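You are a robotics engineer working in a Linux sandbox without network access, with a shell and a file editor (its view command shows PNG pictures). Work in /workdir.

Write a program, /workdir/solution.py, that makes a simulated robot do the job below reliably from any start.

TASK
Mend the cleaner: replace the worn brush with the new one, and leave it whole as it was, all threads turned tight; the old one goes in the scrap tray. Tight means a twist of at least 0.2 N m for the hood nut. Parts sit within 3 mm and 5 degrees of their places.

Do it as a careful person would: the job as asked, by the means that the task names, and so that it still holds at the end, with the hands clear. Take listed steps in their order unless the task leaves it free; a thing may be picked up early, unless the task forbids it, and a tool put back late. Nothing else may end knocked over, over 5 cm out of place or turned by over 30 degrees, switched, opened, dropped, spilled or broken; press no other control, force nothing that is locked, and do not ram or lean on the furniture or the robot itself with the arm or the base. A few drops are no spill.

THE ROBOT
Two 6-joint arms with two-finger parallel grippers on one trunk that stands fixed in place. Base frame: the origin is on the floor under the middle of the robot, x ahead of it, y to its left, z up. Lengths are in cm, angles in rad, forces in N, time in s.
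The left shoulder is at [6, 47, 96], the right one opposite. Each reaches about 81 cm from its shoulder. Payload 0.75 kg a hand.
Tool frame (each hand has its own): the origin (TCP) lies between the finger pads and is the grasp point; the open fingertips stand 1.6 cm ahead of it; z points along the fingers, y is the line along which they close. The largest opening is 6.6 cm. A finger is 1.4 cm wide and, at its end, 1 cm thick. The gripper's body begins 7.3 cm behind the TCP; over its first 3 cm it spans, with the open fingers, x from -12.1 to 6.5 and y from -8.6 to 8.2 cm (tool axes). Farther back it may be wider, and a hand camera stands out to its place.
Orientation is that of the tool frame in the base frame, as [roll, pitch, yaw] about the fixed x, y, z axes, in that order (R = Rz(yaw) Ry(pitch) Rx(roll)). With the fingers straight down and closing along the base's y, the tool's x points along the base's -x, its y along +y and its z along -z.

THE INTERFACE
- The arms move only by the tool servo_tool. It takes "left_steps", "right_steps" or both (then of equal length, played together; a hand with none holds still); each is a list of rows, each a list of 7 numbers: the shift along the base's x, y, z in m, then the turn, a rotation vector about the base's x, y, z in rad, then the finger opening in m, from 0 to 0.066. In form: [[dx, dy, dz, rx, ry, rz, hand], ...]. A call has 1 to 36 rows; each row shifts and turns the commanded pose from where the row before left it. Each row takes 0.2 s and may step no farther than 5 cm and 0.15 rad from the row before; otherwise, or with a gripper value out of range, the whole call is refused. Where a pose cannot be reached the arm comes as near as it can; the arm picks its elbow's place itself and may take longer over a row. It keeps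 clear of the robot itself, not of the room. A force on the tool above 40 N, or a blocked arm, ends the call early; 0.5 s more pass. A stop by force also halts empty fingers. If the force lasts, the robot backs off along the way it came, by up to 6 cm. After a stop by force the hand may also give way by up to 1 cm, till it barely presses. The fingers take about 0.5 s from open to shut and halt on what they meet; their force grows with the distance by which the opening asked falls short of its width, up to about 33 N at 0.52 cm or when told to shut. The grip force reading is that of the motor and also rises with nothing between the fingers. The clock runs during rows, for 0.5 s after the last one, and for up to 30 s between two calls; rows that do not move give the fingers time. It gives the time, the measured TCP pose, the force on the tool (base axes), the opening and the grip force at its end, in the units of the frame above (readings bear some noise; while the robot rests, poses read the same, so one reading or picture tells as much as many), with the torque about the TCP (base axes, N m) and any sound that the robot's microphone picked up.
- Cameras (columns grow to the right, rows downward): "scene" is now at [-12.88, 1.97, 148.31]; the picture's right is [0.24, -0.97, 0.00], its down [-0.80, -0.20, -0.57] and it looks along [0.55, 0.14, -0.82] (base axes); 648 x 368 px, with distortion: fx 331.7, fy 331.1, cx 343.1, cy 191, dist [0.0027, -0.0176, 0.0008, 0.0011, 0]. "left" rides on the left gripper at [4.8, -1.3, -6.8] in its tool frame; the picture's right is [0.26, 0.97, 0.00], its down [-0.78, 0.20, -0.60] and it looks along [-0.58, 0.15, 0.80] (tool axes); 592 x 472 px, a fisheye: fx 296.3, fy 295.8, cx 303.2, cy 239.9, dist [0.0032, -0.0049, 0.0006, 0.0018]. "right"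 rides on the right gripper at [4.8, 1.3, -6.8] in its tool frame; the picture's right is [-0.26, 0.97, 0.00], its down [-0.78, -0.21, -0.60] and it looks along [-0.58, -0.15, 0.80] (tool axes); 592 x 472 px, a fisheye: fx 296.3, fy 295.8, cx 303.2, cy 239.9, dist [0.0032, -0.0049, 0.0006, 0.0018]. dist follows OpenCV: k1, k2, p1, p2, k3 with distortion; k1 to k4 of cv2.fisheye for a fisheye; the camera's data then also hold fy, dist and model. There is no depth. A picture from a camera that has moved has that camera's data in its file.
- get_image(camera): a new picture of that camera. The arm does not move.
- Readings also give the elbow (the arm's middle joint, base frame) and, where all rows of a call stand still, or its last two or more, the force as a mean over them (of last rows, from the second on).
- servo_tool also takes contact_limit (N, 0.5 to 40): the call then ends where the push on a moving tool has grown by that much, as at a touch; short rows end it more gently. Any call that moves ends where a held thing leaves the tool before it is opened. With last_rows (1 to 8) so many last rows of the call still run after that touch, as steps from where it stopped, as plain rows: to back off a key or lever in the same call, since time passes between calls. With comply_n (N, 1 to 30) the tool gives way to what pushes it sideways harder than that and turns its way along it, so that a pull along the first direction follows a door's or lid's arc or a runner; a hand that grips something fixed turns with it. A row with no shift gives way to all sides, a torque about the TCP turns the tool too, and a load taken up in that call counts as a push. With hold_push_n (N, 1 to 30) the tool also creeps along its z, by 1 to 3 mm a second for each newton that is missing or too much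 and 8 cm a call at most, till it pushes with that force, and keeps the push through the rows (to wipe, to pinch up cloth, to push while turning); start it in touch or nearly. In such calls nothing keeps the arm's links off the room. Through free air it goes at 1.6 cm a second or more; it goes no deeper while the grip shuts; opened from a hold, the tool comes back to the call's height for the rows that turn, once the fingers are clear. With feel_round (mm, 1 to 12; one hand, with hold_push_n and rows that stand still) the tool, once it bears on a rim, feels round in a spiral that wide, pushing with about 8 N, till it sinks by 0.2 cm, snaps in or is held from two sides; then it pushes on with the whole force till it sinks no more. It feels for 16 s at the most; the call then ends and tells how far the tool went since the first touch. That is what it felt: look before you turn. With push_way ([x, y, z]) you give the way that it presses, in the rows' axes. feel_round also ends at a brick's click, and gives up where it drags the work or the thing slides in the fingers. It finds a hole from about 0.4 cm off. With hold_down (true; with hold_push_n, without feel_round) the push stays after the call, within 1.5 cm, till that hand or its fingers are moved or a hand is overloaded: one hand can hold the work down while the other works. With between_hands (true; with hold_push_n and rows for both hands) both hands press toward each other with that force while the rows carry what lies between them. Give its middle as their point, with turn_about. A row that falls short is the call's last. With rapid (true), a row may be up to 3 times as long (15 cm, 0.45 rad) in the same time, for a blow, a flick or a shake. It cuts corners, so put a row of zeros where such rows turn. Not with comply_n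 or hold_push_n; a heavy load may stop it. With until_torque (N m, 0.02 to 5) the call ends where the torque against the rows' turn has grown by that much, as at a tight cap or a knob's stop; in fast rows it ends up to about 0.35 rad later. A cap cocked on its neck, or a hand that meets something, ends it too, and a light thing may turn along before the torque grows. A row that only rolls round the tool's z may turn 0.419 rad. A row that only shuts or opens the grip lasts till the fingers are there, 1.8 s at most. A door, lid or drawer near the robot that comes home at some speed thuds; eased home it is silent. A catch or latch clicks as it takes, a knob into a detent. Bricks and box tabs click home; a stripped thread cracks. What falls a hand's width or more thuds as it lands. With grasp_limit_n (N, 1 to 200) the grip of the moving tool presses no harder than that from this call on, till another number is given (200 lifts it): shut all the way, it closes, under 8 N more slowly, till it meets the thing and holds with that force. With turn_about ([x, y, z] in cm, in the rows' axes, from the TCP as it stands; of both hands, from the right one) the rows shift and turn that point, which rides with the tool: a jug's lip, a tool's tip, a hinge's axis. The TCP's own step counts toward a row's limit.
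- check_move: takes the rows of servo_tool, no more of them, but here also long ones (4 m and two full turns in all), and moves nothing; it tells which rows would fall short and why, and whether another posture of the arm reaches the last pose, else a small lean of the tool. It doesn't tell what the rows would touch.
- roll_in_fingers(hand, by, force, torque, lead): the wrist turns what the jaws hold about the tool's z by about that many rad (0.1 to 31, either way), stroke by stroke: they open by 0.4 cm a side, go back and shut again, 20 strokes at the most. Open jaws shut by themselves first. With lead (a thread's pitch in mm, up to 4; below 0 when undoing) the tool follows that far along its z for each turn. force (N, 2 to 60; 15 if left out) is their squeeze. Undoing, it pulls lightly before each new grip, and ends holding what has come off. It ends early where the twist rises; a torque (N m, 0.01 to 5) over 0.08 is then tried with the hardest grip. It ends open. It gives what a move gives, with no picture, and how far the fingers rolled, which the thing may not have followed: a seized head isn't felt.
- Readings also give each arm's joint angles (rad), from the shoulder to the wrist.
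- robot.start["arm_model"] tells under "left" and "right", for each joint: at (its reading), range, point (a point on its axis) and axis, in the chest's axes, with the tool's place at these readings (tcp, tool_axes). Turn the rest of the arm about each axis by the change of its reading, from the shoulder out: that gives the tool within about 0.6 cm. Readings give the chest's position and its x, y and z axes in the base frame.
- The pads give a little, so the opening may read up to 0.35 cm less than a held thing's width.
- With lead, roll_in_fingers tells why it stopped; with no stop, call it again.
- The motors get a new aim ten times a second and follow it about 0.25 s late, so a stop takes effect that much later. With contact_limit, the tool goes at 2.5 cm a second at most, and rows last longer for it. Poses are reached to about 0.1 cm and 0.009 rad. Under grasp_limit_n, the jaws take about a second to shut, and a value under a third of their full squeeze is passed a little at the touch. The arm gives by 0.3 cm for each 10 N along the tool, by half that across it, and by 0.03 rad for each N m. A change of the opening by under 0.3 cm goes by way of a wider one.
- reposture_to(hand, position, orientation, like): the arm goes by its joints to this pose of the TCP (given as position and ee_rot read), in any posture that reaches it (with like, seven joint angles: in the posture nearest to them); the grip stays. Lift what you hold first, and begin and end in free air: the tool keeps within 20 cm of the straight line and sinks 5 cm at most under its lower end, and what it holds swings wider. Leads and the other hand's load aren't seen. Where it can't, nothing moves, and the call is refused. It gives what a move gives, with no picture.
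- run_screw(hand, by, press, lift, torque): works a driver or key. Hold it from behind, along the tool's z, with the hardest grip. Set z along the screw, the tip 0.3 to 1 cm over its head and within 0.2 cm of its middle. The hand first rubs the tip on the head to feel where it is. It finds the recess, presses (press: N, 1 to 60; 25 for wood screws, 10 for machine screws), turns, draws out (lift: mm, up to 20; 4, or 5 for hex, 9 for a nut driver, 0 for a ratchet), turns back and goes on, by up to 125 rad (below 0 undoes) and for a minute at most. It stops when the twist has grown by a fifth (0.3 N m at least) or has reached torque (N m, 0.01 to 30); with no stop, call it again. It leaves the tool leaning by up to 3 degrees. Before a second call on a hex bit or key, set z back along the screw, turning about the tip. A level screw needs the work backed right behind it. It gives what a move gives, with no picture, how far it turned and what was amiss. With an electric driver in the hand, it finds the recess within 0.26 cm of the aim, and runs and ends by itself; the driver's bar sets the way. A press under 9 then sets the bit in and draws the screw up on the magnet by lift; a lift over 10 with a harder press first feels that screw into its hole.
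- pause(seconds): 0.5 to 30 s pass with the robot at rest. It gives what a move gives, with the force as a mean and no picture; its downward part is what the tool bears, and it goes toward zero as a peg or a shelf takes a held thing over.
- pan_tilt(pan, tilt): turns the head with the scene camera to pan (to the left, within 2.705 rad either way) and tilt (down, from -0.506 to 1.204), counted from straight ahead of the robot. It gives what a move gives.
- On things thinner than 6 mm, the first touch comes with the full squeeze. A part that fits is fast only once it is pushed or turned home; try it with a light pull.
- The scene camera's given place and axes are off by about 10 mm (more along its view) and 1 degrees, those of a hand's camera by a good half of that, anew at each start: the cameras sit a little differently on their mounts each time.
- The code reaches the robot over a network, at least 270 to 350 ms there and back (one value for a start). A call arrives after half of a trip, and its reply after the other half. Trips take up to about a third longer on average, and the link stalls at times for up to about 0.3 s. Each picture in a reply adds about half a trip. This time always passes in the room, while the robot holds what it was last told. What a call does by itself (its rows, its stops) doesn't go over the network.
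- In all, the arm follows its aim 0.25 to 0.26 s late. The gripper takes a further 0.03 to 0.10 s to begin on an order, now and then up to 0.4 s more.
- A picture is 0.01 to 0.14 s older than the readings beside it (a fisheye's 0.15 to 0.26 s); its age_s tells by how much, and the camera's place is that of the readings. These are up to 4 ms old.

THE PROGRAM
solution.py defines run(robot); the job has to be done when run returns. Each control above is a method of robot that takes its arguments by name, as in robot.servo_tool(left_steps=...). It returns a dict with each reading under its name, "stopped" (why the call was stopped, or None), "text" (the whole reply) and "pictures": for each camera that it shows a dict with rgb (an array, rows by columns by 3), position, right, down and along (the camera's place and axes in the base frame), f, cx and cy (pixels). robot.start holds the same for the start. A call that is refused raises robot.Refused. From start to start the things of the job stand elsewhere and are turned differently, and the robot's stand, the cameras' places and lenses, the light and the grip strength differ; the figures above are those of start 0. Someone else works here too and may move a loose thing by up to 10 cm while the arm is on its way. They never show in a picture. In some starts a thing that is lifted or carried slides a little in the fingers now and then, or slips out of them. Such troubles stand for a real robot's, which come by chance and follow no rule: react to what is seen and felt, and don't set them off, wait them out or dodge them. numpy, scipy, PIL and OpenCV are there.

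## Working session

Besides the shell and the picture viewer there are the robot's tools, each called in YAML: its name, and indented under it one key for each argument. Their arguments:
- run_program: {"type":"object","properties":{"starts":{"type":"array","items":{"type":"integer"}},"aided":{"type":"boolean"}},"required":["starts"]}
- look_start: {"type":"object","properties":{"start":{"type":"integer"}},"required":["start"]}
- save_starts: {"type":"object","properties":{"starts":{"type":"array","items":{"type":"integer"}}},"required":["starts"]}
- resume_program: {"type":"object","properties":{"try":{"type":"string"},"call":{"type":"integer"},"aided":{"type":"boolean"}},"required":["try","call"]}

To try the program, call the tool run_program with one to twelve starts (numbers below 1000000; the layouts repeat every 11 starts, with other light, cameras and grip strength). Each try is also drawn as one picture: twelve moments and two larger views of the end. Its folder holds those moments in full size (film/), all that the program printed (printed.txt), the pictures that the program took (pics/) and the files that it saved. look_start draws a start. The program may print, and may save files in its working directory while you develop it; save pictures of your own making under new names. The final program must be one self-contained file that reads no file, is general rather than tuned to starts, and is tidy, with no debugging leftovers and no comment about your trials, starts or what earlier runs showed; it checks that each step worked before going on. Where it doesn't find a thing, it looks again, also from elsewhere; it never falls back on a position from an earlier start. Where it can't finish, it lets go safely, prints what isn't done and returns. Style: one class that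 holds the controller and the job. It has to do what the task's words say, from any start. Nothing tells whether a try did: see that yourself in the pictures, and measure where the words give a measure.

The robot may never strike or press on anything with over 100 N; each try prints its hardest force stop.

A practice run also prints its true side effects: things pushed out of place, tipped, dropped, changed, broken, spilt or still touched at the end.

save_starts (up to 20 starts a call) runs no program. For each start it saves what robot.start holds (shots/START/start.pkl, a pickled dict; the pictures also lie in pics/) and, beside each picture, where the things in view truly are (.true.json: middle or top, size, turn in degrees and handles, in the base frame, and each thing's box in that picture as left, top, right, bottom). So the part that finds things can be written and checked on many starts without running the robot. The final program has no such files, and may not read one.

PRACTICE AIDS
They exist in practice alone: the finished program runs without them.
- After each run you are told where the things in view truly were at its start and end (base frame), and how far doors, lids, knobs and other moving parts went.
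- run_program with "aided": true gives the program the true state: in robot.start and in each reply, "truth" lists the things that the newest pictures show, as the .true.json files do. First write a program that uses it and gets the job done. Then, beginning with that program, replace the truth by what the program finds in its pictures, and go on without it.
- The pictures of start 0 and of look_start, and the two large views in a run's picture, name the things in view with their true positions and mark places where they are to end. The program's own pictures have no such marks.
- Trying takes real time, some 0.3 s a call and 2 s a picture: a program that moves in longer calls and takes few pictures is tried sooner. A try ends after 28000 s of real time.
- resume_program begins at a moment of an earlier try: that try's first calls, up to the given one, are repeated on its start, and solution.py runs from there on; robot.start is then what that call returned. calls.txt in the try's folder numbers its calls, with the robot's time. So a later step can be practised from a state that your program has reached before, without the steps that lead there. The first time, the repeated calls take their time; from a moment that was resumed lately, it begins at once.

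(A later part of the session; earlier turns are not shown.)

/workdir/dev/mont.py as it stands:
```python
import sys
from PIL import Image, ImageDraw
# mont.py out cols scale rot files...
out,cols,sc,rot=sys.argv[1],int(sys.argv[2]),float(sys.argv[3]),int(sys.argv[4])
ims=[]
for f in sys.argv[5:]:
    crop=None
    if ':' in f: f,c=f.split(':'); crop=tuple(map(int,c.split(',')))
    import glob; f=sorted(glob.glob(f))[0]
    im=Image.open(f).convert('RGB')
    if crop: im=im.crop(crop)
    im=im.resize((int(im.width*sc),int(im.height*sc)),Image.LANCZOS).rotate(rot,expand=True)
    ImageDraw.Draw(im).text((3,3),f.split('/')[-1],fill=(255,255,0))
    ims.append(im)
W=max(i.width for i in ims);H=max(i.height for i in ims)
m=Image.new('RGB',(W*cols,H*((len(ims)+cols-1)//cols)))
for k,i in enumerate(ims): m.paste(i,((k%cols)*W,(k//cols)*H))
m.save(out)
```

```bash
cd /workdir; grep -n "== step" runs/024_start7/log.txt | tail -9; awk '/== step 12/,/== step 14/' runs/024_start7/log.txt | grep -v "move\|fingers" | sed 's/dq \[[^]]*\]//; s/  */ /g; s/\[ /[/g' | cut -c1-200
```

```text
410:[ 294  623.4] == step 9
450:[ 325  682.3] == step 10
497:[ 361  749.8] == step 11
531:[ 382  792.4] == step 12
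564:[ 406  844.1] == step 13
654:[ 477 1001.6] == step 14
713:[ 517 1102.7] == step 15
793:[ 581 1262.1] == step 16
799:[ 585 1271.5] == step 17
[382 792.4] == step 12
[382 792.4] > pick nut
[383 793.6] > find nut
[385 797.9] look m=0.57 hand [-15.91 14.71 16.36 179.71 0.48] corr [-0.03 -0.07 0.06] 0.1deg
[385 797.9] spot nut True m=0.93 [-15.99 14.73 0.06 -135.22 0.06]
[388 804.2] look m=0.50 hand [-15.94 14.66 4.17 179.9 0.08] corr [0.02 0.03 -0.01] 0.1deg
[388 804.2] spot nut True m=0.86 [-15.95 14.66 0.09 -135.19 0.07]
[391 809.8] TRUE hood nut [(16.12, 4.38, 0.7, -158.0, 0), (-15.91, 14.64, 0.8, 61.0, 7)]
[392 815.1] push 12 [-15.82 14.65 16.67 -179.9 0.31] err [0.04 0.11 0.17] F [-0.5 0. -1.2] gap 2.5
[393 815.1] look m=0.86 hand [-15.79 14.76 16.77 -179.9 0.3 ] corr [-0.02 -0.01 -0.06] 0.1deg held m=0.76 [0.1 0.03 2. ] [0.48 0.31] at [-15.89 14.78 14.78 -135.2 0.78]
[393 815.1] > start_thread nut
[394 820.4] > align
[395 820.4] look m=0.95 hand [-5.6 0.19 16.65 -119. 1.54] corr [-0.04 -0.01 0.03] 0.1deg held m=0.74 [0.04 0.02 2.09] [0.06 0.27] at [-5.65 0.11 14.57 -74.28 1.56]
[397 823.7] look m=0.96 hand [-5.45 0.06 14.89 -118.97 0.72] corr [-0.01 -0.01 -0. ] 0.0deg held m=0.73 [0.05 0.02 2.09] [0.05 0.28] at [-5.5 0. 12.8 -74.26 0.81]
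[399 827.1] look m=0.97 hand [-5.5 -0. 14.52 -118.59 0.56] corr [-0.01 -0. 0.03] 0.0deg held m=0.79 [0.05 0.02 2.08] [0.1 0.23] at [-5.55 -0.06 12.44 -73.89 0.52]
[401 830.4] look m=0.98 hand [-5.57 0.05 14.49 -118.85 0.38] corr [0.05 0.01 -0. ] 0.0deg held m=0.76 [0.06 0.02 2.08] [-0.12 0.23] at [-5.62 0. 12.41 -74.15 0.53]
[402 833.9] push 5 [-5.55 0.03 13.13 -118.73 0.26] err [0.03 -0.03 0.74] F [-9. 7.7 -0.8] gap 2.4
[403 833.9] TRUE hood nut [(16.12, 4.38, 0.7, -158.0, 0), (-5.66, -0.0, 12.4, -163.0, 0)]
[403 839.1] roll -2.5 {} ->-2.485 [-5.63 0.03 13.7 -44.37 0.52] twist 0.03 gap 2.4
[404 839.1] TRUE hood nut [(16.12, 4.38, 0.7, -158.0, 0), (-5.66, -0.0, 12.4, -162.0, 0)]
[404 841.6] push 4 [-5.6 -0.26 14.98 -44.35 1.8 ] err [0.01 0.28 -1.29] F [22.8 -17.5 -1.1] gap 2.4
[406 844.1] == step 13
[406 844.1] > tighten nut
[408 849.9] roll 2.5 {} ->2.494 [-5.67 -0.04 14.01 -119.28 1.05] twist -0.02 gap 4.1
[409 849.9] look m=0.94 hand [-5.7 -0.03 14.02 -119.29 0.99] corr [-0.03 0.01 0.01] 0.1deg
[412 854.3] TRUE hood nut [(16.12, 4.38, 0.7, -158.0, 0), (-5.66, -0.0, 12.3, -89.0, 0)]
[412 860.4] roll -2.5 {'until_torque': 0.14} ->-2.491 [-5.63 -0.01 13.69 -44.85 0.84] twist 0.06 gap 2.35
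[416 868.7] roll 2.5 {} ->2.494 [-5.59 -0.12 14.25 -119.23 0.97] twist -0.02 gap 4.07
[417 868.7] look m=0.97 hand [-5.58 -0.11 14.17 -119.24 0.9 ] corr [0.01 0.01 -0.07] 0.1deg
[421 876.4] TRUE hood nut [(16.12, 4.38, 0.7, -158.0, 0), (-5.66, -0.0, 12.3, -88.0, 0)]
[422 877.6] TRUE hood nut [(16.12, 4.38, 0.7, -158.0, 0), (-5.66, -0.0, 12.3, -14.0, 0)]
[422 883.7] roll -2.5 {'until_torque': 0.14} ->-2.498 [-5.62 0.01 13.79 -45.27 0.85] twist 0.05 gap 2.43
[426 892.1] roll 2.5 {} ->2.491 [-5.48 -0.11 14.48 -119.42 1.05] twist 0.02 gap 4.11
[427 892.1] look m=0.96 hand [-5.49 -0.11 14.52 -119.43 1.05] corr [-0. -0. 0.04] 0.0deg
[429 895.2] TRUE hood nut [(16.12, 4.38, 0.7, -158.0, 0), (-5.66, -0.0, 12.2, -14.0, 0)]
[430 896.5] TRUE hood nut [(16.12, 4.38, 0.7, -158.0, 0), (-5.66, -0.0, 12.2, 60.0, 0)]
[430 902.6] roll -2.5 {'until_torque': 0.14} ->-2.494 [-5.58 0.01 13.51 -45.07 0.94] twist 0.00 gap 2.34
[434 911.0] roll 2.5 {} ->2.494 [-5.41 -0.23 14.05 -119.28 1.34] twist 0.01 gap 4.15
[435 911.0] look m=0.91 hand [-5.43 -0.22 14.09 -119.32 1.33] corr [-0.02 0. 0.04] 0.0deg
[437 914.1] TRUE hood nut [(16.12, 4.38, 0.7, -158.0, 0), (-5.66, -0.0, 12.2, 61.0, 0)]
[438 915.4] TRUE hood nut [(16.12, 4.38, 0.7, -158.0, 0), (-5.66, -0.0, 12.1, 135.0, 0)]
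[438 921.4] roll -2.5 {'until_torque': 0.14} ->-2.492 [-5.6 -0.02 14.01 -44.99 1.07] twist 0.03 gap 2.38
[442 929.8] roll 2.5 {} ->2.489 [-5.58 -0.1 14.39 -119.59 1.13] twist -0.03 gap 4.12
[443 929.8] look m=0.96 hand [-5.56 -0.1 14.42 -119.59 1.13] corr [0.02 -0. 0.03] 0.0deg
[445 933.2] TRUE hood nut [(16.12, 4.38, 0.7, -158.0, 0), (-5.66, -0.0, 12.1, 136.0, 0)]
[446 934.5] TRUE hood nut [(16.12, 4.38, 0.7, -158.0, 0), (-5.66, -0.0, 12.0, -150.0, 0)]
[446 940.8] roll -2.5 {'until_torque': 0.14} ->-2.494 [-5.62 0.05 13.46 -45.1 0.82] twist 0.06 gap 2.35
[450 949.1] roll 2.5 {} ->2.489 [-5.58 -0.13 14.21 -119.58 0.8 ] twist 0.02 gap 4.17
[451 949.1] look m=0.96 hand [-5.6 -0.13 14.19 -119.61 0.78] corr [-0.02 -0.01 -0.02] 0.0deg
[457 960.2] TRUE hood nut [(16.12, 4.38, 0.7, -158.0, 0), (-5.66, -0.0, 11.9, -75.0, 0)]
[457 966.4] roll -2.5 {'until_torque': 0.14} ->-2.494 [-5.63 -0.04 13.7 -45.12 0.93] twist 0.03 gap 2.38
[461 974.9] roll 2.5 {} ->2.491 [-5.57 -0.21 14.26 -119.5 1.33] twist -0.00 gap 4.07
[462 974.9] look m=0.94 hand [-5.54 -0.2 14.25 -119.51 1.3 ] corr [0.03 0.01 -0.01] 0.0deg
[464 978.3] TRUE hood nut [(16.12, 4.38, 0.7, -158.0, 0), (-5.66, -0.0, 11.9, -74.0, 0)]
[465 979.6] !! servo_tool stopped in row 17 (left hand): the torque grew by the amount asked; the commanded pose is now the measured one []
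[465 979.6] TRUE hood nut [(16.12, 4.38, 0.7, -158.0, 0), (-5.66, -0.0, 11.9, 113.0, 0)]
[465 984.4] roll -2.5 {'until_torque': 0.14} ->-0.531 [-5.59 -0.09 13.15 67.35 0.79] twist -0.16 gap 2.35
[465 984.4] > turn_tight
[466 985.7] roll -0.5710000000000001 {} ->-0.529 [-5.59 -0.13 13.15 67.46 0.71] twist 0.19 gap 2.35
[467 985.7] TRUE hood nut [(16.12, 4.38, 0.7, -158.0, 0), (-5.66, -0.0, 11.9, 111.0, 0)]
[467 987.0] roll -0.6110000000000001 {} ->-0.565 [-5.59 -0.1 13.15 65.4 0.72] twist 0.23 gap 2.35
[468 987.0] TRUE hood nut [(16.12, 4.38, 0.7, -158.0, 0), (-5.66, -0.0, 11.9, 108.0, 0)]
[468 988.2] roll -0.6510000000000001 {} ->-0.606 [-5.59 -0.1 13.21 63.05 0.73] twist 0.26 gap 2.35
[469 988.2] TRUE hood nut [(16.12, 4.38, 0.7, -158.0, 0), (-5.66, -0.0, 11.9, 107.0, 0)]
[469 989.4] roll -0.6910000000000002 {} ->-0.639 [-5.61 -0.1 13.21 61.16 0.69] twist 0.27 gap 2.35
[470 989.4] TRUE hood nut [(16.12, 4.38, 0.7, -158.0, 0), (-5.66, -0.0, 11.9, 104.0, 0)]
[470 990.7] roll -0.7310000000000002 {} ->-0.679 [-5.62 -0.06 13.21 58.87 0.78] twist 0.31 gap 2.35
[471 990.7] TRUE hood nut [(16.12, 4.38, 0.7, -158.0, 0), (-5.66, -0.0, 11.9, 102.0, 0)]
[471 991.9] roll -0.7710000000000002 {} ->-0.716 [-5.62 -0.1 13.27 56.75 0.71] twist 0.30 gap 2.35
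[472 991.9] TRUE hood nut [(16.12, 4.38, 0.7, -158.0, 0), (-5.66, -0.0, 11.9, 100.0, 0)]
[472 993.2] roll -0.8110000000000003 {} ->-0.752 [-5.62 -0.1 13.21 54.69 0.72] twist 0.34 gap 2.35
[473 993.2] TRUE hood nut [(16.12, 4.38, 0.7, -158.0, 0), (-5.66, -0.0, 11.9, 98.0, 0)]
[473 994.4] roll -0.8510000000000003 {} ->-0.791 [-5.62 -0.1 13.27 52.46 0.72] twist 0.33 gap 2.35
[474 994.4] TRUE hood nut [(16.12, 4.38, 0.7, -158.0, 0), (-5.66, -0.0, 11.9, 97.0, 0)]
[474 995.7] roll -0.8910000000000003 {} ->-0.827 [-5.62 -0.1 13.21 50.39 0.73] twist 0.38 gap 2.35
[475 995.7] TRUE hood nut [(16.12, 4.38, 0.7, -158.0, 0), (-5.66, -0.0, 11.9, 96.0, 0)]
[476 996.9] TRUE hood nut [(16.12, 4.38, 0.7, -158.0, 0), (-5.66, -0.0, 11.9, 97.0, 0)]
[477 1001.6] push 5 [-5.66 -0.08 16.2 50.38 1.68] err [0.03 0.06 -0.44] F [16.1 -13. 1.5] gap 4.14
[477 1001.6] == step 14
```

```bash
cd /workdir; for r in 024_start0 024_start7 024_start2 024_start8; do echo $r; awk '/> fit_on/{k=$NF} /look.*held/{l=$0} /push/{p=$0} (/MISHAP the .* go down/ || /fingers [0-9]\.[0-9]/) && k{print k, l; print "       ", p; k=""}' runs/$r/log.txt | sed 's/dq \[[^]]*\]//; s/  */ /g; s/\[ /[/g' | cut -c1-220; done; tail -22 runs/024_start0/log.txt | head -5 | cut -c1-200
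```

```text
024_start0
brush [281 590.3] look m=0.83 hand [-1.33 -0.05 9.43 179.78 0.54] corr [0.01 -0. -0.01] 0.1deg held m=0.82 [0.43 0.02 5.03] [-0.57 -0.21] at [-1.74 -0.08 4.4 -0.12 0.4 ]
 [280 590.3] push 13 [-1.33 0.01 8.93 179.9 0.46] err [-0. -0.06 0.51] F [-3.1 2.1 5.1] gap 1.38
bridge [317 656.6] look m=0.80 hand [0.37 -0.02 11.39 179.82 0.32] corr [0. 0.02 -0.05] 0.1deg held m=0.87 [0.3 0.01 1.8 ] [-0.11 -0.15 -0.15] at [0.06 -0.02 9.6 -0.03 0.19]
 [316 656.6] push 6 [0.31 -0. 10.62 179.83 0.28] err [0.05 -0.03 0.82] F [-8.6 3.6 7.8] gap 2.33
bridge [327 674.7] look m=0.61 hand [0.32 -0.04 11.37 179.79 0.28] corr [-0.01 0.02 -0.05] 0.1deg held m=0.88 [0.3 0.01 1.79] [-0.13 -0.09 -0.15] at [0.01 -0.04 9.58 -0.06 0.12]
 [326 674.7] push 6 [0.31 0. 10.58 179.84 0.41] err [0.02 -0.06 0.84] F [-7. 3.5 9.2] gap 2.33
bridge [351 716.2] look m=0.60 hand [0.23 -0.02 11.46 179.68 0.58] corr [-0.02 -0. -0.03] 0.0deg held m=0.95 [0.31 0.01 1.78] [-0.12 0.38 -0.12] at [-0.07 -0.02 9.67 -0.21 0.35]
 [350 716.2] push 7 [0.29 -0. 10.58 179.89 0.6 ] err [-0.05 -0.01 0.91] F [-4.1 0.9 11.1] gap 2.33
bridge [359 731.5] look m=0.59 hand [0.21 -0.01 11.45 179.83 0.51] corr [0.01 -0.01 -0.03] 0.0deg held m=0.92 [0.31 0.01 1.77] [-0.11 0.33 -0.1 ] at [-0.09 -0.01 9.68 -0.07 0.37]
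 [358 731.5] push 7 [0.3 0. 10.58 179.88 0.55] err [-0.1 0. 0.91] F [-3.7 1.2 10.8] gap 2.33
bridge [389 782.6] look m=0.56 hand [0.27 0.02 11.69 179.78 1.62] corr [-0.02 0.02 -0.03] 0.1deg held m=0.95 [0.32 0.01 1.75] [-0.13 1.6 -0.04] at [-0. 0.01 9.93 -0.19 0.38]
 [388 782.6] push 7 [0.28 -0. 10.55 179.96 1.47] err [0.02 0. 1.17] F [-5. 2. 15.6] gap 2.33
024_start7
brush [291 617.1] look m=0.85 hand [-1.3 -0.04 9.53 -179.91 0.2 ] corr [-0.06 -0.01 -0.02] 0.1deg held m=0.80 [0.39 -0.02 4.98] [0.46 0.01] at [-1.69 -0.05 4.55 0.11 0.54]
 [290 617.1] push 13 [-1.39 -0.02 9.07 179.98 0.34] err [0.15 -0.02 0.47] F [1.5 -1.1 0.9] gap 1.42
bridge [322 676.2] look m=0.84 hand [0.32 -0.03 11.24 -179.94 1.65] corr [0.05 0.02 0. ] 0.1deg held m=0.93 [0.34 0.02 1.89] [-0.56 0.44 0.08] at [-0. -0.06 9.34 -0.03 0.99]
 [321 676.2] push 7 [0.33 0.02 10.69 -179.91 1.14] err [-0.06 -0.07 0.55] F [15.6 -9.8 8.9] gap 2.36
hood [358 743.4] look m=0.76 hand [0.24 -0.09 9.89 179.63 1.05] corr [0.06 0.01 -0.02] 0.1deg held m=0.69 [0.28 -0.02 5.62] [0.17 0.45 -0.14] at [0. -0.19 4.27 -0.25 1.12]
 [357 743.4] push 6 [0.24 0.01 9.38 179.7 0.73] err [-0.06 -0.11 0.53] F [17.2 -11. 5.7] gap 5.16
guard [379 786.3] look m=0.78 hand [0.39 -0. 12.07 179.98 2. ] corr [0.02 -0.01 0.13] 0.1deg held m=0.87 [0.36 0. 1.68] [0.01 0.6 -0.12] at [0.04 -0.06 10.39 0.07 1.95]
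 [378 786.3] push 5 [0.34 0.05 11.58 179.9 1.49] err [0.03 -0.04 0.36] F [17.1 -10.9 5.7] gap 3.11
024_start2
brush [283 617.0] look m=0.45 hand [-1.97 -0.04 9.84 179.63 31.9 ] corr [0.01 -0.04 0. ] 0.1deg held m=0.74 [2.66 0.04 4.79] [-30.64 -0.32] at [-1.7 -0.05 4.37 60.02 0.5 ]
 [282 617.0] push 13 [-1.95 -0. 9.33 179.5 31.79] err [-0.04 0. 0.51] F [-7.2 8.3 1.4] gap 1.38
bridge [315 678.6] look m=0.76 hand [0.32 0.03 10.99 179.76 0.39] corr [0.02 -0.03 0.18] 0.1deg held m=0.90 [0.32 0. 1.79] [-0.54 0.03 -0.36] at [0. 0.03 9.2 0.12 0.32]
 [314 678.6] push 7 [0.31 0.01 10.58 179.62 0.38] err [-0.02 0.06 0.23] F [-10.4 8.5 -3. ] gap 2.31
hood [342 731.4] look m=0.86 hand [0.29 -0.07 9.97 179.61 0.46] corr [0.02 -0.01 0.09] 0.1deg held m=0.69 [0.33 0. 5.69] [-0.02 0.11 -0.17] at [-0.03 -0.11 4.28 -0.22 0.43]
 [341 731.4] push 6 [0.35 -0. 9.49 179.87 0.16] err [-0.08 -0.06 0.38] F [-2.1 1.3 2.1] gap 5.17
guard [368 782.5] look m=0.65 hand [0.38 -0.04 12.07 -179.97 0.24] corr [0.01 -0.01 0.03] 0.1deg held m=0.91 [0.39 0. 1.67] [-0.03 0.05 -0.09] at [0. -0.05 10.4 0.12 0.19]
 [367 782.5] push 5 [0.37 -0.01 11.58 179.93 0.31] err [-0. -0.03 0.46] F [14.5 -10.2 8. ] gap 3.14
024_start8
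brush [290 613.5] look m=0.83 hand [-1.36 -0.07 9.36 179.7 0.23] corr [0.05 -0.01 0.03] 0.1deg held m=0.66 [0.39 0.02 4.91] [0.6 -0.14] at [-1.73 -0.05 4.45 -0.27 0.84]
 [289 613.5] push 13 [-1.39 -0.04 8.93 179.96 0.23] err [-0.03 -0.03 0.4 ] F [-9.7 7.8 1.5] gap 1.46
bridge [320 669.4] look m=0.70 hand [0.36 -0.05 11.01 -179.89 0.36] corr [0.01 -0. -0.07] 0.1deg held m=0.85 [0.35 0.01 1.68] [0.11 -0.16 0.04] at [0. -0.05 9.33 0.07 0.48]
 [319 669.4] push 7 [0.36 -0. 10.47 -179.89 0.15] err [-0.01 -0.05 0.61] F [8. -6.7 5.1] gap 2.33
hood [356 740.0] look m=0.48 hand [0.5 -0.1 10. -179.81 0.86] corr [0.02 -0.01 -0.05] 0.0deg held m=0.64 [0.28 0.02 5.78] [-0.28 -1.03 -0.14] at [0.15 -0.03 4.23 0.32 0.78]
 [355 740.0] push 6 [0.46 -0.03 9.48 -179.57 0.94] err [0.02 -0.07 0.58] F [-18.5 13.5 -1.1] gap 5.16
guard [384 794.4] look m=0.48 hand [0.37 -0.06 12.19 -180. 0.06] corr [0.06 0.01 0.07] 0.1deg held m=0.90 [0.32 0. 1.8 ] [-0.39 0.03 -0.16] at [0.05 -0.06 10.38 0.16 0.43]
 [383 794.4] push 5 [0.31 -0. 11.72 179.83 0.36] err [-0. -0.07 0.39] F [-2.4 1.6 0.1] gap 3.11
[ 388  782.6]   push 7 [  0.28  -0.    10.55 179.96   1.47] err [0.02 0.   1.17] dq [ -0.67 -19.37  -4.27   1.01  17.12  -3.27] F [-5.   2.  15.6] gap 2.33
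[ 389  782.6]   look m=0.56 hand [  0.27   0.02  11.69 179.78   1.62] corr [-0.02  0.02 -0.03] 0.1deg held m=0.95 [0.32 0.01 1.75] [-0.13  1.6  -0.04] at [-0.    0.01  9.93 -0.19  0.38]
[ 389  782.6] MISHAP the bridge didn't go down to its seat
[ 389  782.6] Traceback (most recent call last):
  File "/workdir/dev/dbg.py", line 110, in run
```

View /workdir/runs/024_start0/ov/0317.jpg

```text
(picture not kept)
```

```bash
cd /workdir; cat dev/off.py; grep "^\[.*mount\|stand" runs/024_start*/log.txt | cut -c1-200; python3 dev/mont.py /tmp/a.png 2 1 0 runs/024_start0/ov/0299.jpg runs/024_start0/ov/0303.jpg runs/024_start0/ov/0389.jpg runs/024_start7/ov/0322.jpg
```

```text
import sys,pickle,glob; sys.path.insert(0,'/workdir/dev')
from mender import *
from dbg import overlay,xyz
def load(f,cls=Mender):
    d=pickle.load(open(f,'rb')); m=cls.__new__(cls); pic=d.pop('pic'); pic['rgb']=cv2.imdecode(d.pop('png'),1); pic['tone']=np.sqrt(pic['rgb'].astype(np.float32)/255+.01)
    th=[SimpleNamespace(**{**t,**PARTS[t['kind']]}) for t in d['things']]; held=[t for t,h in zip(th,d['held']) if h]
    m.__dict__.update(d); m.things=th; m.held=held[0] if held else None
    m.base,m.hood,m.guard,m.bridge=th[:4]; m.nuts=th[4:6]; m.brushes=th[6:8]; m.new_brush,m.tray=th[8:10]
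    for t in th:
        if not hasattr(t,'prior'): t.prior=t.pose
    return m,pic
runs/024_start0/log.txt:[  10   10.7] mount [ 4.97 -1.38 -7.53] [-0.5598, -0.4271, 1.2589]
runs/024_start0/log.txt:[  11   10.7] stand True [53.08 17.36 73.96 45.59  0.  ]
runs/024_start0/log.txt:[  19   36.6] stand True [51.98 18.57 73.45 45.17  0.  ]
runs/024_start2/log.txt:[  10   11.2] mount [ 4.46 -1.47 -6.87] [-0.5512, -0.4184, 1.2671]
runs/024_start2/log.txt:[  11   11.2] stand True [52.38 12.4  74.24 45.43  0.  ]
runs/024_start2/log.txt:[  19   40.7] stand True [51.63 11.62 73.83 44.43  0.  ]
runs/024_start2/log.txt:[ 461  992.2]   !! servo_tool stopped in row 18 (left hand): the torque grew by the amount asked; the commanded pose is now the measured one []
runs/024_start2/log.txt:[ 549 1199.4]   !! servo_tool stopped in row 17 (left hand): the torque grew by the amount asked; the commanded pose is now the measured one []
runs/024_start7/log.txt:[  10   10.7] mount [ 5.52 -1.73 -7.64] [-0.5572, -0.4272, 1.2596]
runs/024_start7/log.txt:[  11   10.7] stand True [56.3  14.41 74.65 44.46  0.  ]
runs/024_start7/log.txt:[  19   39.9] stand True [55.4  15.03 73.91 44.42  0.  ]
runs/024_start7/log.txt:[ 465  979.6]   !! servo_tool stopped in row 17 (left hand): the torque grew by the amount asked; the commanded pose is now the measured one []
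runs/024_start7/log.txt:[ 573 1246.4]   !! servo_tool stopped in row 14 (left hand): the torque grew by the amount asked; the commanded pose is now the measured one []
runs/024_start8/log.txt:[  10   10.3] mount [ 4.54 -1.7  -6.  ] [-0.546, -0.4209, 1.2621]
runs/024_start8/log.txt:[  11   10.3] stand True [51.58 11.48 75.24 45.24  0.  ]
runs/024_start8/log.txt:[  19   39.1] stand True [51.64 11.72 73.48 44.01  0.  ]
runs/024_start8/log.txt:[ 499 1052.9]   !! servo_tool stopped in row 18 (left hand): the torque grew by the amount asked; the commanded pose is now the measured one []
runs/024_start8/log.txt:[ 597 1274.8]   !! servo_tool stopped in row 17 (left hand): the torque grew by the amount asked; the commanded pose is now the measured one []
```

View /tmp/a.png

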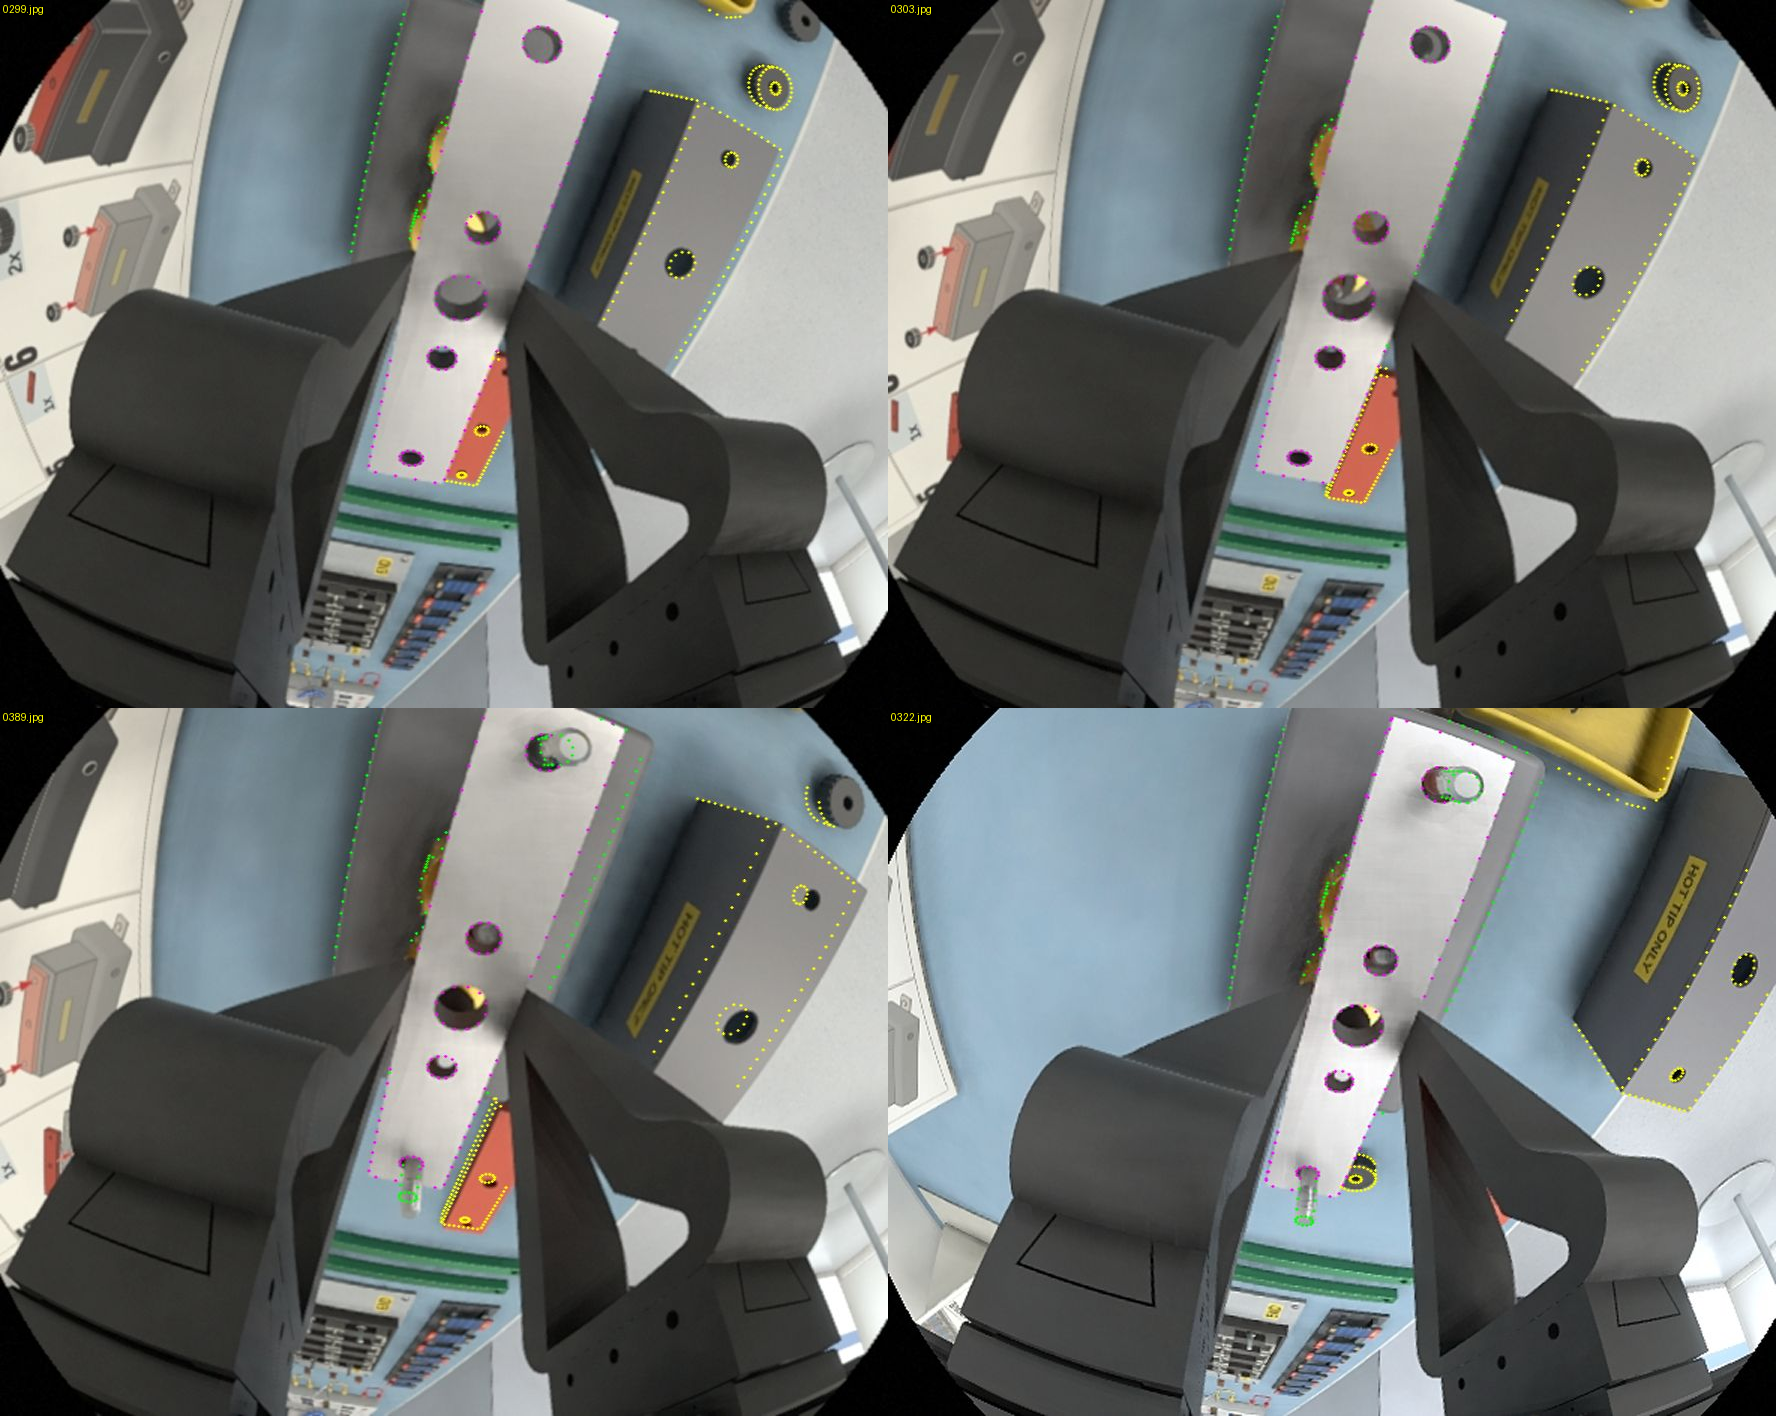

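```bash
cd /workdir; grep -n "MISHAP\|== step" runs/024_start8/log.txt | cut -c1-120; grep -B16 -A22 "brush has moved" runs/024_start8/log.txt | sed 's/dq \[[^]]*\]//; s/  */ /g; s/\[ /[/g' | cut -c1-200;  grep -B12 -A12 "MISHAP stopped" runs/024_start8/log.txt | sed 's/  */ /g; s/\[ /[/g' | cut -c1-220
```

```text
1:[   0    0.0] == step 0
48:[  21   43.7] == step 1
141:[ 100  213.8] == step 2
234:[ 177  373.9] == step 3
262:[ 196  412.1] == step 4
290:[ 215  452.7] == step 5
321:[ 237  498.1] == step 6
326:[ 239  503.6] == step 7
352:[ 259  549.6] == step 8
366:[ 265  560.5] MISHAP the brush has moved
408:[ 293  619.9] == step 9
444:[ 323  675.6] == step 10
493:[ 359  746.5] == step 11
527:[ 387  800.6] == step 12
559:[ 407  845.9] MISHAP stopped in row 8 (left hand): the force on the tool passed its limit at 40 N (the readings are 
601:[ 442  917.8] == step 13
679:[ 508 1069.8] == step 14
719:[ 536 1128.3] == step 15
813:[ 609 1295.3] == step 16
818:[ 612 1303.4] == step 17
[258 546.0] fingers 3.1 {} 3.06 0.1 [-7.59 -7.62 5.45 -131.65 17.15]
[259 549.6] push 10 [-7.59 -7.55 16.1 -132.27 20.84] err [-0.09 0.07 -0.03] F [-8.7 9.1 -2.6] gap 3.06
[259 549.6] == step 8
[259 549.6] > pick brush
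[260 550.6] fingers 3.1 {} 3.06 0.1 [-7.68 -7.48 16.07 -132.43 20.76]
[260 550.6] > find brush
[261 554.5] move 10 [-11.13 8.51 16.2 -179.98 0.15] err [0.04 -0.12 -0.04] F [4.2 -4.9 -1.8] gap 3.06
[262 554.5] look m=0.76 hand [-11.07 8.36 16.25 179.9 0.28] corr [0.02 -0.03 0.09] 0.2deg
[262 554.5] spot brush True m=0.90 [-11.34 8.39 -0.05 0.04 0.12]
[263 557.6] move 3 [-11. 8.4 16.2 -179.96 0.12] err [-0.1 0.01 0.15] F [-0.1 -0.1 -0.2] gap 3.06
[264 557.6] TRUE new brush [(-17.89, 10.54, 2.3, 4.0, 0)]
[264 560.5] move 6 [-11. 8.4 7.35 -179.96 0.12] err [-0.01 0.07 -0.14] F [1.2 -1.6 -1.4] gap 3.06
[265 560.5] look m=0.50 hand [-11.04 8.44 7.22 -180. 0.09] corr [-0.02 -0.03 0.02] 0.1deg
[265 560.5] search 0.00 None 0.0s
[265 560.5] search 0.68 [-18. 11.2 0. 0. 0. ] 0.0s
[265 560.5] spot brush False m=0.20 [-11.34 8.39 -0.05 0.04 0.12]
[265 560.5] MISHAP the brush has moved
[267 563.6] fingers 3.1 {} 3.06 0.0 [-11.04 8.41 7.32 -180. 0.09]
[268 566.8] push 8 [-11.04 8.41 16.2 -180. 0.09] err [-0.12 0.04 -0.11] F [2.1 -3.6 -0.1] gap 3.06
[268 566.8] > pick brush
[269 567.8] fingers 3.1 {} 3.06 0.0 [-11.16 8.45 16.09 -179.99 0.06]
[269 567.8] > find brush
[270 570.2] move 3 [-11. 8.4 16.2 -179.96 0.12] err [0.04 0.07 0.03] F [1. -0.7 -1.2] gap 3.06
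[271 570.2] look m=0.73 hand [-10.95 8.48 16.22 -179.87 0.32] corr [0.01 0.01 -0.01] 0.0deg
[271 570.2] search 0.00 None 0.0s
[271 570.2] search 0.94 [-18. 10.8 0. 0. 0. ] 0.1s
[271 570.2] spot brush False m=0.44 [-11.34 8.39 -0.05 0.04 0.12]
[271 570.2] > scene_view
[272 575.4] move 13 [20. 9. 22. -180. 0.] err [0.21 0.1 -0.14] F [12.2 -2.9 2.5] gap 3.06
[273 575.4] fitc m=0.89 [-52.52 36.05 74.86]
[273 575.4] search 0.00 None 0.0s
[273 575.4] search 0.61 [-18.4 11.2 0. 0. 0. ] 0.0s
[273 575.4] spot brush True m=0.65 [-18.63 11.33 0. -0. 0.02]
[274 581.2] move 15 [-18.28 11.33 16.2 180. 0.02] err [-0.22 0.09 0.12] F [-4.3 6. -2.1] gap 3.06
[275 581.2] look m=0.50 hand [-18.51 11.41 16.32 179.77 0.16] corr [-0.01 -0. 0. ] 0.0deg
[275 581.2] search 0.82 [-17.63 10.58 0. 0. 0. ] 0.0s
[275 581.2] spot brush True m=0.97 [-17.82 10.48 -0.01 0. 0.05]
[276 584.6] move 3 [-17.47 10.48 16.2 -180. 0.05] err [0.05 0.02 -0.17] F [1.4 -1.8 -1.9] gap 3.06
[277 587.5] move 6 [-17.47 10.48 7.39 -180. 0.05] err [0.01 -0.2 -0.13] F [5.5 -9.1 -2.3] gap 3.06
[399 828.7] > align
[400 828.7] look m=0.79 hand [-5.72 -0.02 17.45 -123.45 0.47] corr [-0.02 -0.03 0.07] 0.1deg held m=0.70 [0.05 0.02 2.08] [-0.97 0.36] at [-5.77 -0.07 15.37 -78.28 1.47]
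[401 832.0] move 4 [-5.56 -0. 14.58 -123.51 1.04] err [0.03 -0.07 -0.25] dq [-0.07 0.37 7.5 -1.43 -11.33 0.69] F [12.2 -11.7 1.1] gap 2.41
[402 832.0] look m=0.78 hand [-5.55 -0.05 14.32 -123.51 0.9 ] corr [-0.02 0.02 -0.01] 0.1deg held m=0.80 [0.04 0.02 2.09] [-0.93 0.38] at [-5.58 -0.05 12.23 -78.35 0.14]
[403 835.0] move 3 [-5.57 -0.01 14.59 -123.51 1.01] err [0.02 -0. -0.26] dq [0.05 0.52 7.82 -1.11 -8.5 -0.01] F [7.7 -7.6 0.7] gap 2.41
[404 835.0] look m=0.74 hand [-5.57 -0. 14.35 -123.53 1.01] corr [-0.02 0.01 0.03] 0.0deg held m=0.80 [0.05 0.02 2.09] [-1.02 0.37] at [-5.6 0. 12.27 -78.37 0.08]
[405 838.4] push 5 [-5.57 -0.01 13.14 -123.51 1.09] err [0.11 0.03 0.72] dq [-1.97 -13.15 1.22 0.02 5.6 -0.69] F [-5.7 4.5 4.5] gap 2.41
[406 838.4] TRUE hood nut [(14.92, 5.73, 0.7, 71.0, 0), (-5.66, -0.0, 12.4, -172.0, 0)]
[406 843.6] roll -2.5 {} ->-2.491 [-5.54 0.01 13.8 -49.44 0.95] twist 0.06 gap 2.41
[407 843.6] !! servo_tool stopped in row 8 (left hand): the force on the tool passed its limit at 40 N (the readings are from after the stop); the commanded pose is now the measured one []
[407 843.6] TRUE hood nut [(14.92, 5.73, 0.7, 71.0, 0), (-5.66, -0.0, 12.4, -173.0, 0)]
[407 845.9] push 4 [-5.53 -0.28 15.06 -49.44 0.87] err [-0.06 0.36 -1.33] dq [0. 22.04 2.32 2.24 6.68 -1. ] F [8.7 -6.8 1.2] gap 2.41
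[407 845.9] MISHAP stopped in row 8 (left hand): the force on the tool passed its limit at 40 N (the readings are from after the stop); the commanded pose is now the measured one
[409 848.2] fingers 4.01 {} 3.99 0.0 [-5.59 0.07 13.72 -49.49 1.2 ]
[410 850.7] push 4 [-5.59 0.09 16.2 -49.5 0.64] err [-0. 0.07 -0.33] dq [-0. 2.97 5.47 0. -3.04 0.25] F [9.6 -9. 0.9] gap 3.99
[410 850.7] > unscrew nut
[411 852.2] fingers 4.1 {} 4.09 0.1 [-5.55 0.21 15.87 -49.48 1.09]
[412 854.4] move 3 [-5.6 0.06 16.2 -50.01 0.59] err [0.05 0.09 -0.77] dq [-1.07 11.83 3.03 0.4 -2.57 2.05] F [3.5 -4.1 -2.5] gap 4.09
[413 856.6] move 3 [-5.6 0.06 15.95 -50.01 0.59] err [0.05 0.1 0.34] dq [-1.07 -5.23 -1.21 0.4 7.72 -1. ] F [-9.9 9.8 -3.1] gap 4.09
[414 856.6] look m=0.80 hand [-5.62 0.14 16.41 -50.09 0.55] corr [-0.07 -0.01 0.12] 0.2deg
[415 859.8] move 4 [-5.61 0.06 13.95 -50.07 0.59] err [0.04 0.03 0.34] dq [-0.27 -6.9 1.81 -1.03 2.38 -1. ] F [-11.2 10.8 -2.7] gap 4.09
[416 862.1] move 3 [-5.61 0.06 13.95 -50.07 0.59] err [0.04 0.03 -0.17] dq [-0.27 2.1 1.8 -1.03 -1.62 -1. ] F [11.6 -11.2 1. ] gap 4.09
[417 863.7] fingers 0 {} 2.39 33.3 [-5.69 0.13 13.45 -50.24 0.62]
[418 863.7] TRUE hood nut [(14.92, 5.73, 0.7, 71.0, 0), (-5.66, -0.0, 12.5, 112.0, 0)]
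[418 867.4] roll 2.5 {} ->2.492 [-5.64 0.09 13.61 -124.16 0.47] twist -0.05 gap 2.39
```

```bash
cd /workdir; for r in 024_start0 024_start7 024_start2 024_start8; do echo $r; awk '/roll -?2.5 \{\}/{l=$0; next} /push 4/ && l{print substr(l,1,90), "||", $0} !/TRUE|!!/{l=""}' runs/$r/log.txt | sed 's/  */ /g; s/\[ /[/g' | cut -c1-220; done;  for r in 024_start7 024_start2 024_start8; do echo $r; awk '/> turn_tight/{printf "\n"; k=1} /roll/ && k{match($0,/twist [-0-9.]+/); printf "%s ", substr($0,RSTART+6,RLENGTH-6)} /fingers/{k=0}' runs/$r/log.txt; echo; done
```

```text
024_start0
[80 173.0] roll 2.5 {} ->2.494 [-5.75 -0.02 14. -120.81 0.44] twist -0.02 || [81 175.4] push 4 [-5.7 -0.35 15.1 -120.83 1.78] err [-0.04 0.31 -1. ] dq [0. 14.75 7.19 0.21 0.02 2. ] F [5.9 -5.1 -9.2] gap 2.35
[89 191.8] roll 2.5 {} ->2.496 [-5.75 0. 14.22 -120.7 0.38] twist 0.01 g || [90 194.2] push 4 [-5.71 -0.32 15.32 -120.71 1.72] err [0.01 -0.08 0.16] dq [0. 0.74 -6.81 0.22 5. 2. ] F [0.3 0.2 -1.5] gap 2.41
[157 335.4] roll 2.5 {} ->2.492 [5.53 -0.07 13.96 -109.02 0.68] twist -0.06 || [158 337.8] push 4 [5.64 -0.38 15.16 -109.03 2.11] err [-0.16 0.34 -1.26] dq [0. 17.55 9.35 2.21 0.07 6. ] F [-6.2 3. -5.6] gap 2.43
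[166 354.2] roll 2.5 {} ->2.491 [5.55 0.03 14.2 -109.01 0.43] twist -0.06 || [167 356.6] push 4 [5.66 -0.27 15.4 -109.02 1.84] err [0. -0.03 0.1 ] dq [0. -3.48 3.33 0.22 -4. 7. ] F [12. -5.5 2.5] gap 2.38
024_start7
[80 174.8] roll 2.5 {} ->2.489 [-5.73 0.01 13.83 -119.35 0.28] twist -0.04 || [81 177.2] push 4 [-5.69 -0.28 15.11 -119.36 1.75] err [-0.03 0.27 -1.24] dq [0. 21.21 0.42 0.07 4.99 0. ] F [-2.2 2.5 -7.4] gap 2.34
[90 195.8] roll 2.5 {} ->2.492 [-5.68 -0.02 14.11 -119.21 0.63] twist 0.00 g || [91 198.3] push 4 [-5.64 -0.3 15.39 -119.23 2.09] err [0.04 0.01 -0.24] dq [0. -1.78 11.45 -1.78 -10.92 2. ] F [14.5 -11.9 1.8] gap 2.45
[159 343.2] roll 2.5 {} ->2.496 [5.48 0.04 13.9 -108.61 6.8 ] twist -0.06 || [160 345.7] push 4 [5.58 -0.29 15.31 -108.71 8.44] err [-0.07 0.4 -1.32] dq [-2. 18.94 4.97 3.32 7.81 5.01] F [-20.3 10.3 -17. ] gap 2.4
[170 366.9] roll 2.5 {} ->2.498 [5.68 0.18 13.98 -108.26 6.76] twist 0.01 g || [171 369.3] push 4 [5.78 -0.14 15.38 -108.36 8.41] err [0. -0.03 -0.26] dq [0. 4.91 -1.03 0.28 -2.2 0.01] F [16.7 -8.6 1.8] gap 2.4
[403 839.1] roll -2.5 {} ->-2.485 [-5.63 0.03 13.7 -44.37 0.52] twist 0.03 gap || [404 841.6] push 4 [-5.6 -0.26 14.98 -44.35 1.8 ] err [0.01 0.28 -1.29] dq [0. 11.2 21.42 -1.97 -13. 3. ] F [22.8 -17.5 -1.1] gap 2.4
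[496 1048.7] roll -2.5 {} ->-2.492 [5.42 0.05 13.85 -36.08 7.67] twist 0.04 gap || [497 1051.1] push 4 [5.59 -0.25 15.25 -35.96 9.1 ] err [0.12 0.04 0.2 ] dq [0. 6.91 -20.1 -6. 17.56 0. ] F [-3.1 2.5 -0.5] gap 2.38
[504 1071.3] roll -2.5 {} ->-2.492 [5.28 0.11 13.82 -35.51 6.37] twist 0.02 gap || [505 1073.8] push 4 [5.42 -0.19 15.21 -35.41 7.84] err [0.16 0.19 -0.35] dq [-2. 6.88 -2.14 -4.31 6.43 1. ] F [19.7 -10.2 0.9] gap 2.35
[514 1097.7] roll -2.5 {} ->-2.489 [5.38 0.24 13.78 -34.17 4.97] twist 0.07 gap || [515 1100.2] push 4 [5.49 -0.06 15.17 -34.08 6.56] err [-0.07 0.31 -1.38] dq [0. 27.86 -10.17 -1.47 15.31 -0. ] F [5.2 -2.5 -12.1] gap 2.
024_start2
[79 174.2] roll 2.5 {} ->2.492 [-5.59 0.03 14.03 -125.95 0.54] twist -0.02 || [80 176.7] push 4 [-5.57 -0.27 15.29 -125.96 2. ] err [-0.13 0.34 -1.32] dq [2. 18.05 9.42 0.34 0.03 0. ] F [5.1 -6.3 -7.9] gap 2.34
[88 193.3] roll 2.5 {} ->2.491 [-5.69 -0.06 14.04 -126.12 0.78] twist -0.01 || [89 195.8] push 4 [-5.67 -0.37 15.31 -126.14 2.25] err [-0.01 0.02 -0.52] dq [0. 1.08 15.44 0.35 -15.9 -2. ] F [17.4 -14.8 0. ] gap 2.38
[159 348.1] roll 2.5 {} ->2.492 [5.49 -0. 13.91 -115.12 3.06] twist -0.06 || [160 350.7] push 4 [5.56 -0.32 15.25 -115.17 4.6 ] err [-0.08 0.39 -1.32] dq [0. 11.52 20.65 -0.56 -6.24 4.01] F [-15.6 10.3 -19.6] gap 2.37
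[168 367.3] roll 2.5 {} ->2.499 [5.58 0.06 14.08 -114.6 3.12] twist 0.04 g || [169 369.8] push 4 [5.66 -0.25 15.41 -114.65 4.67] err [0.05 -0.08 -0.07] dq [0. 3.51 -4.34 -1.65 -1.22 2.01] F [13.6 -9.1 1.8] gap 2.38
[394 839.0] roll -2.5 {} ->-2.492 [-5.6 0. 14.01 -51.77 1.19] twist 0.08 gap || [395 841.5] push 4 [-5.59 -0.28 15.27 -51.76 1. ] err [0.02 0.32 -1.23] dq [-2. 27.06 -10.69 4.4 16.63 -2. ] F [4.6 -4.2 -7.6] gap 2.42
[488 1052.9] roll -2.5 {} ->-2.491 [5.55 0.12 13.67 -40.81 2.67] twist 0.01 gap || [489 1055.3] push 4 [5.63 -0.19 14.99 -40.77 4.12] err [-0.02 0.33 -1.22] dq [0. 4.46 31.59 -2.38 -18.43 -1. ] F [-12.9 8.7 -13.9] gap 2.
024_start8
[78 167.6] roll 2.5 {} ->2.494 [-5.61 0.07 13.71 -123.95 0.21] twist -0.05 || [79 170.0] push 4 [-5.59 -0.24 14.98 -123.96 1.57] err [-0.06 0.28 -1.2 ] dq [0. 18.07 5.39 2.34 0.95 4. ] F [12.2 -10.3 -0.2] gap 2.35
[88 188.4] roll 2.5 {} ->2.492 [-5.68 -0.08 14.11 -124.05 0.6 ] twist -0.00 || [89 190.8] push 4 [-5.67 -0.38 15.38 -124.07 2.07] err [-0.06 0.02 -0.03] dq [1. -2.89 6.44 0.14 -4.91 0. ] F [4.6 -4.8 -0.1] gap 2.39
[155 329.0] roll 2.5 {} ->2.489 [5.55 0.03 13.91 -113.18 2.57] twist -0.05 || [156 331.4] push 4 [5.62 -0.28 15.24 -113.23 4.1 ] err [-0.14 0.31 -1.3 ] dq [0. 14.51 14.62 3.24 -4.35 2.01] F [18. -11.6 -1.8] gap 2.34
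[165 349.5] roll 2.5 {} ->2.492 [5.63 0.02 14.03 -112.91 2.87] twist -0.02 || [166 351.9] push 4 [5.7 -0.28 15.36 -112.96 4.41] err [0.01 0.01 -0.41] dq [0. 1.52 10.64 -0.82 -11.27 4.01] F [18.5 -12.1 1.2] gap 2.4
[406 843.6] roll -2.5 {} ->-2.491 [-5.54 0.01 13.8 -49.44 0.95] twist 0.06 gap || [407 845.9] push 4 [-5.53 -0.28 15.06 -49.44 0.87] err [-0.06 0.36 -1.33] dq [0. 22.04 2.32 2.24 6.68 -1. ] F [8.7 -6.8 1.2] gap 2.41
[418 867.4] roll 2.5 {} ->2.492 [-5.64 0.09 13.61 -124.16 0.47] twist -0.05 || [419 869.8] push 4 [-5.62 -0.22 14.86 -124.17 1.87] err [0.04 0.26 -1.21] dq [0. 11.01 19.4 -2.57 -13. 2. ] F [8.2 -7.3 -1.4] gap 2.39
[429 890.3] roll 2.5 {} ->2.491 [-5.51 0.14 14.02 -124.12 0.51] twist 0.01 g || [430 892.7] push 4 [-5.49 -0.16 15.27 -124.14 1.86] err [-0.02 -0.08 0.02] dq [2. -1. 1.4 -4.46 -5.01 1. ] F [14.4 -14.1 1.2] gap 2.36
[439 912.8] roll -2.5 {} ->-2.492 [-5.78 0.07 13.76 -49.97 0.95] twist 0.04 gap || [440 915.2] push 4 [-5.76 -0.23 15.01 -49.96 1.22] err [-0.04 0.34 -1.22] dq [0. 20.02 2.33 1.43 6.74 0. ] F [-1.1 0.7 -11.7] gap 2.36
[533 1123.5] roll -2.5 {} ->-2.489 [5.55 0.09 13.71 -39.25 2.79] twist 0.05 gap || [534 1125.9] push 4 [5.65 -0.21 15.03 -39.2 4.03] err [-0.14 0.27 -1.23] dq [5. 14.46 12.56 -10.5 -3.57 2. ] F [20.6 -13.8 -3.7] gap 2.35
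024_start7

0.19 0.23 0.26 0.27 0.31 0.30 0.34 0.33 0.38 
0.14 0.32 0.30 0.34 0.39 
024_start2

0.13 0.27 0.28 0.30 0.31 0.35 0.38 
0.18 0.23 0.24 0.26 0.26 0.32 0.32 0.37 0.37 
024_start8

0.24 0.26 0.25 0.33 0.36 0.36 
0.22 0.19 0.23 0.27 0.29 0.27 0.33 0.35 0.36 
```

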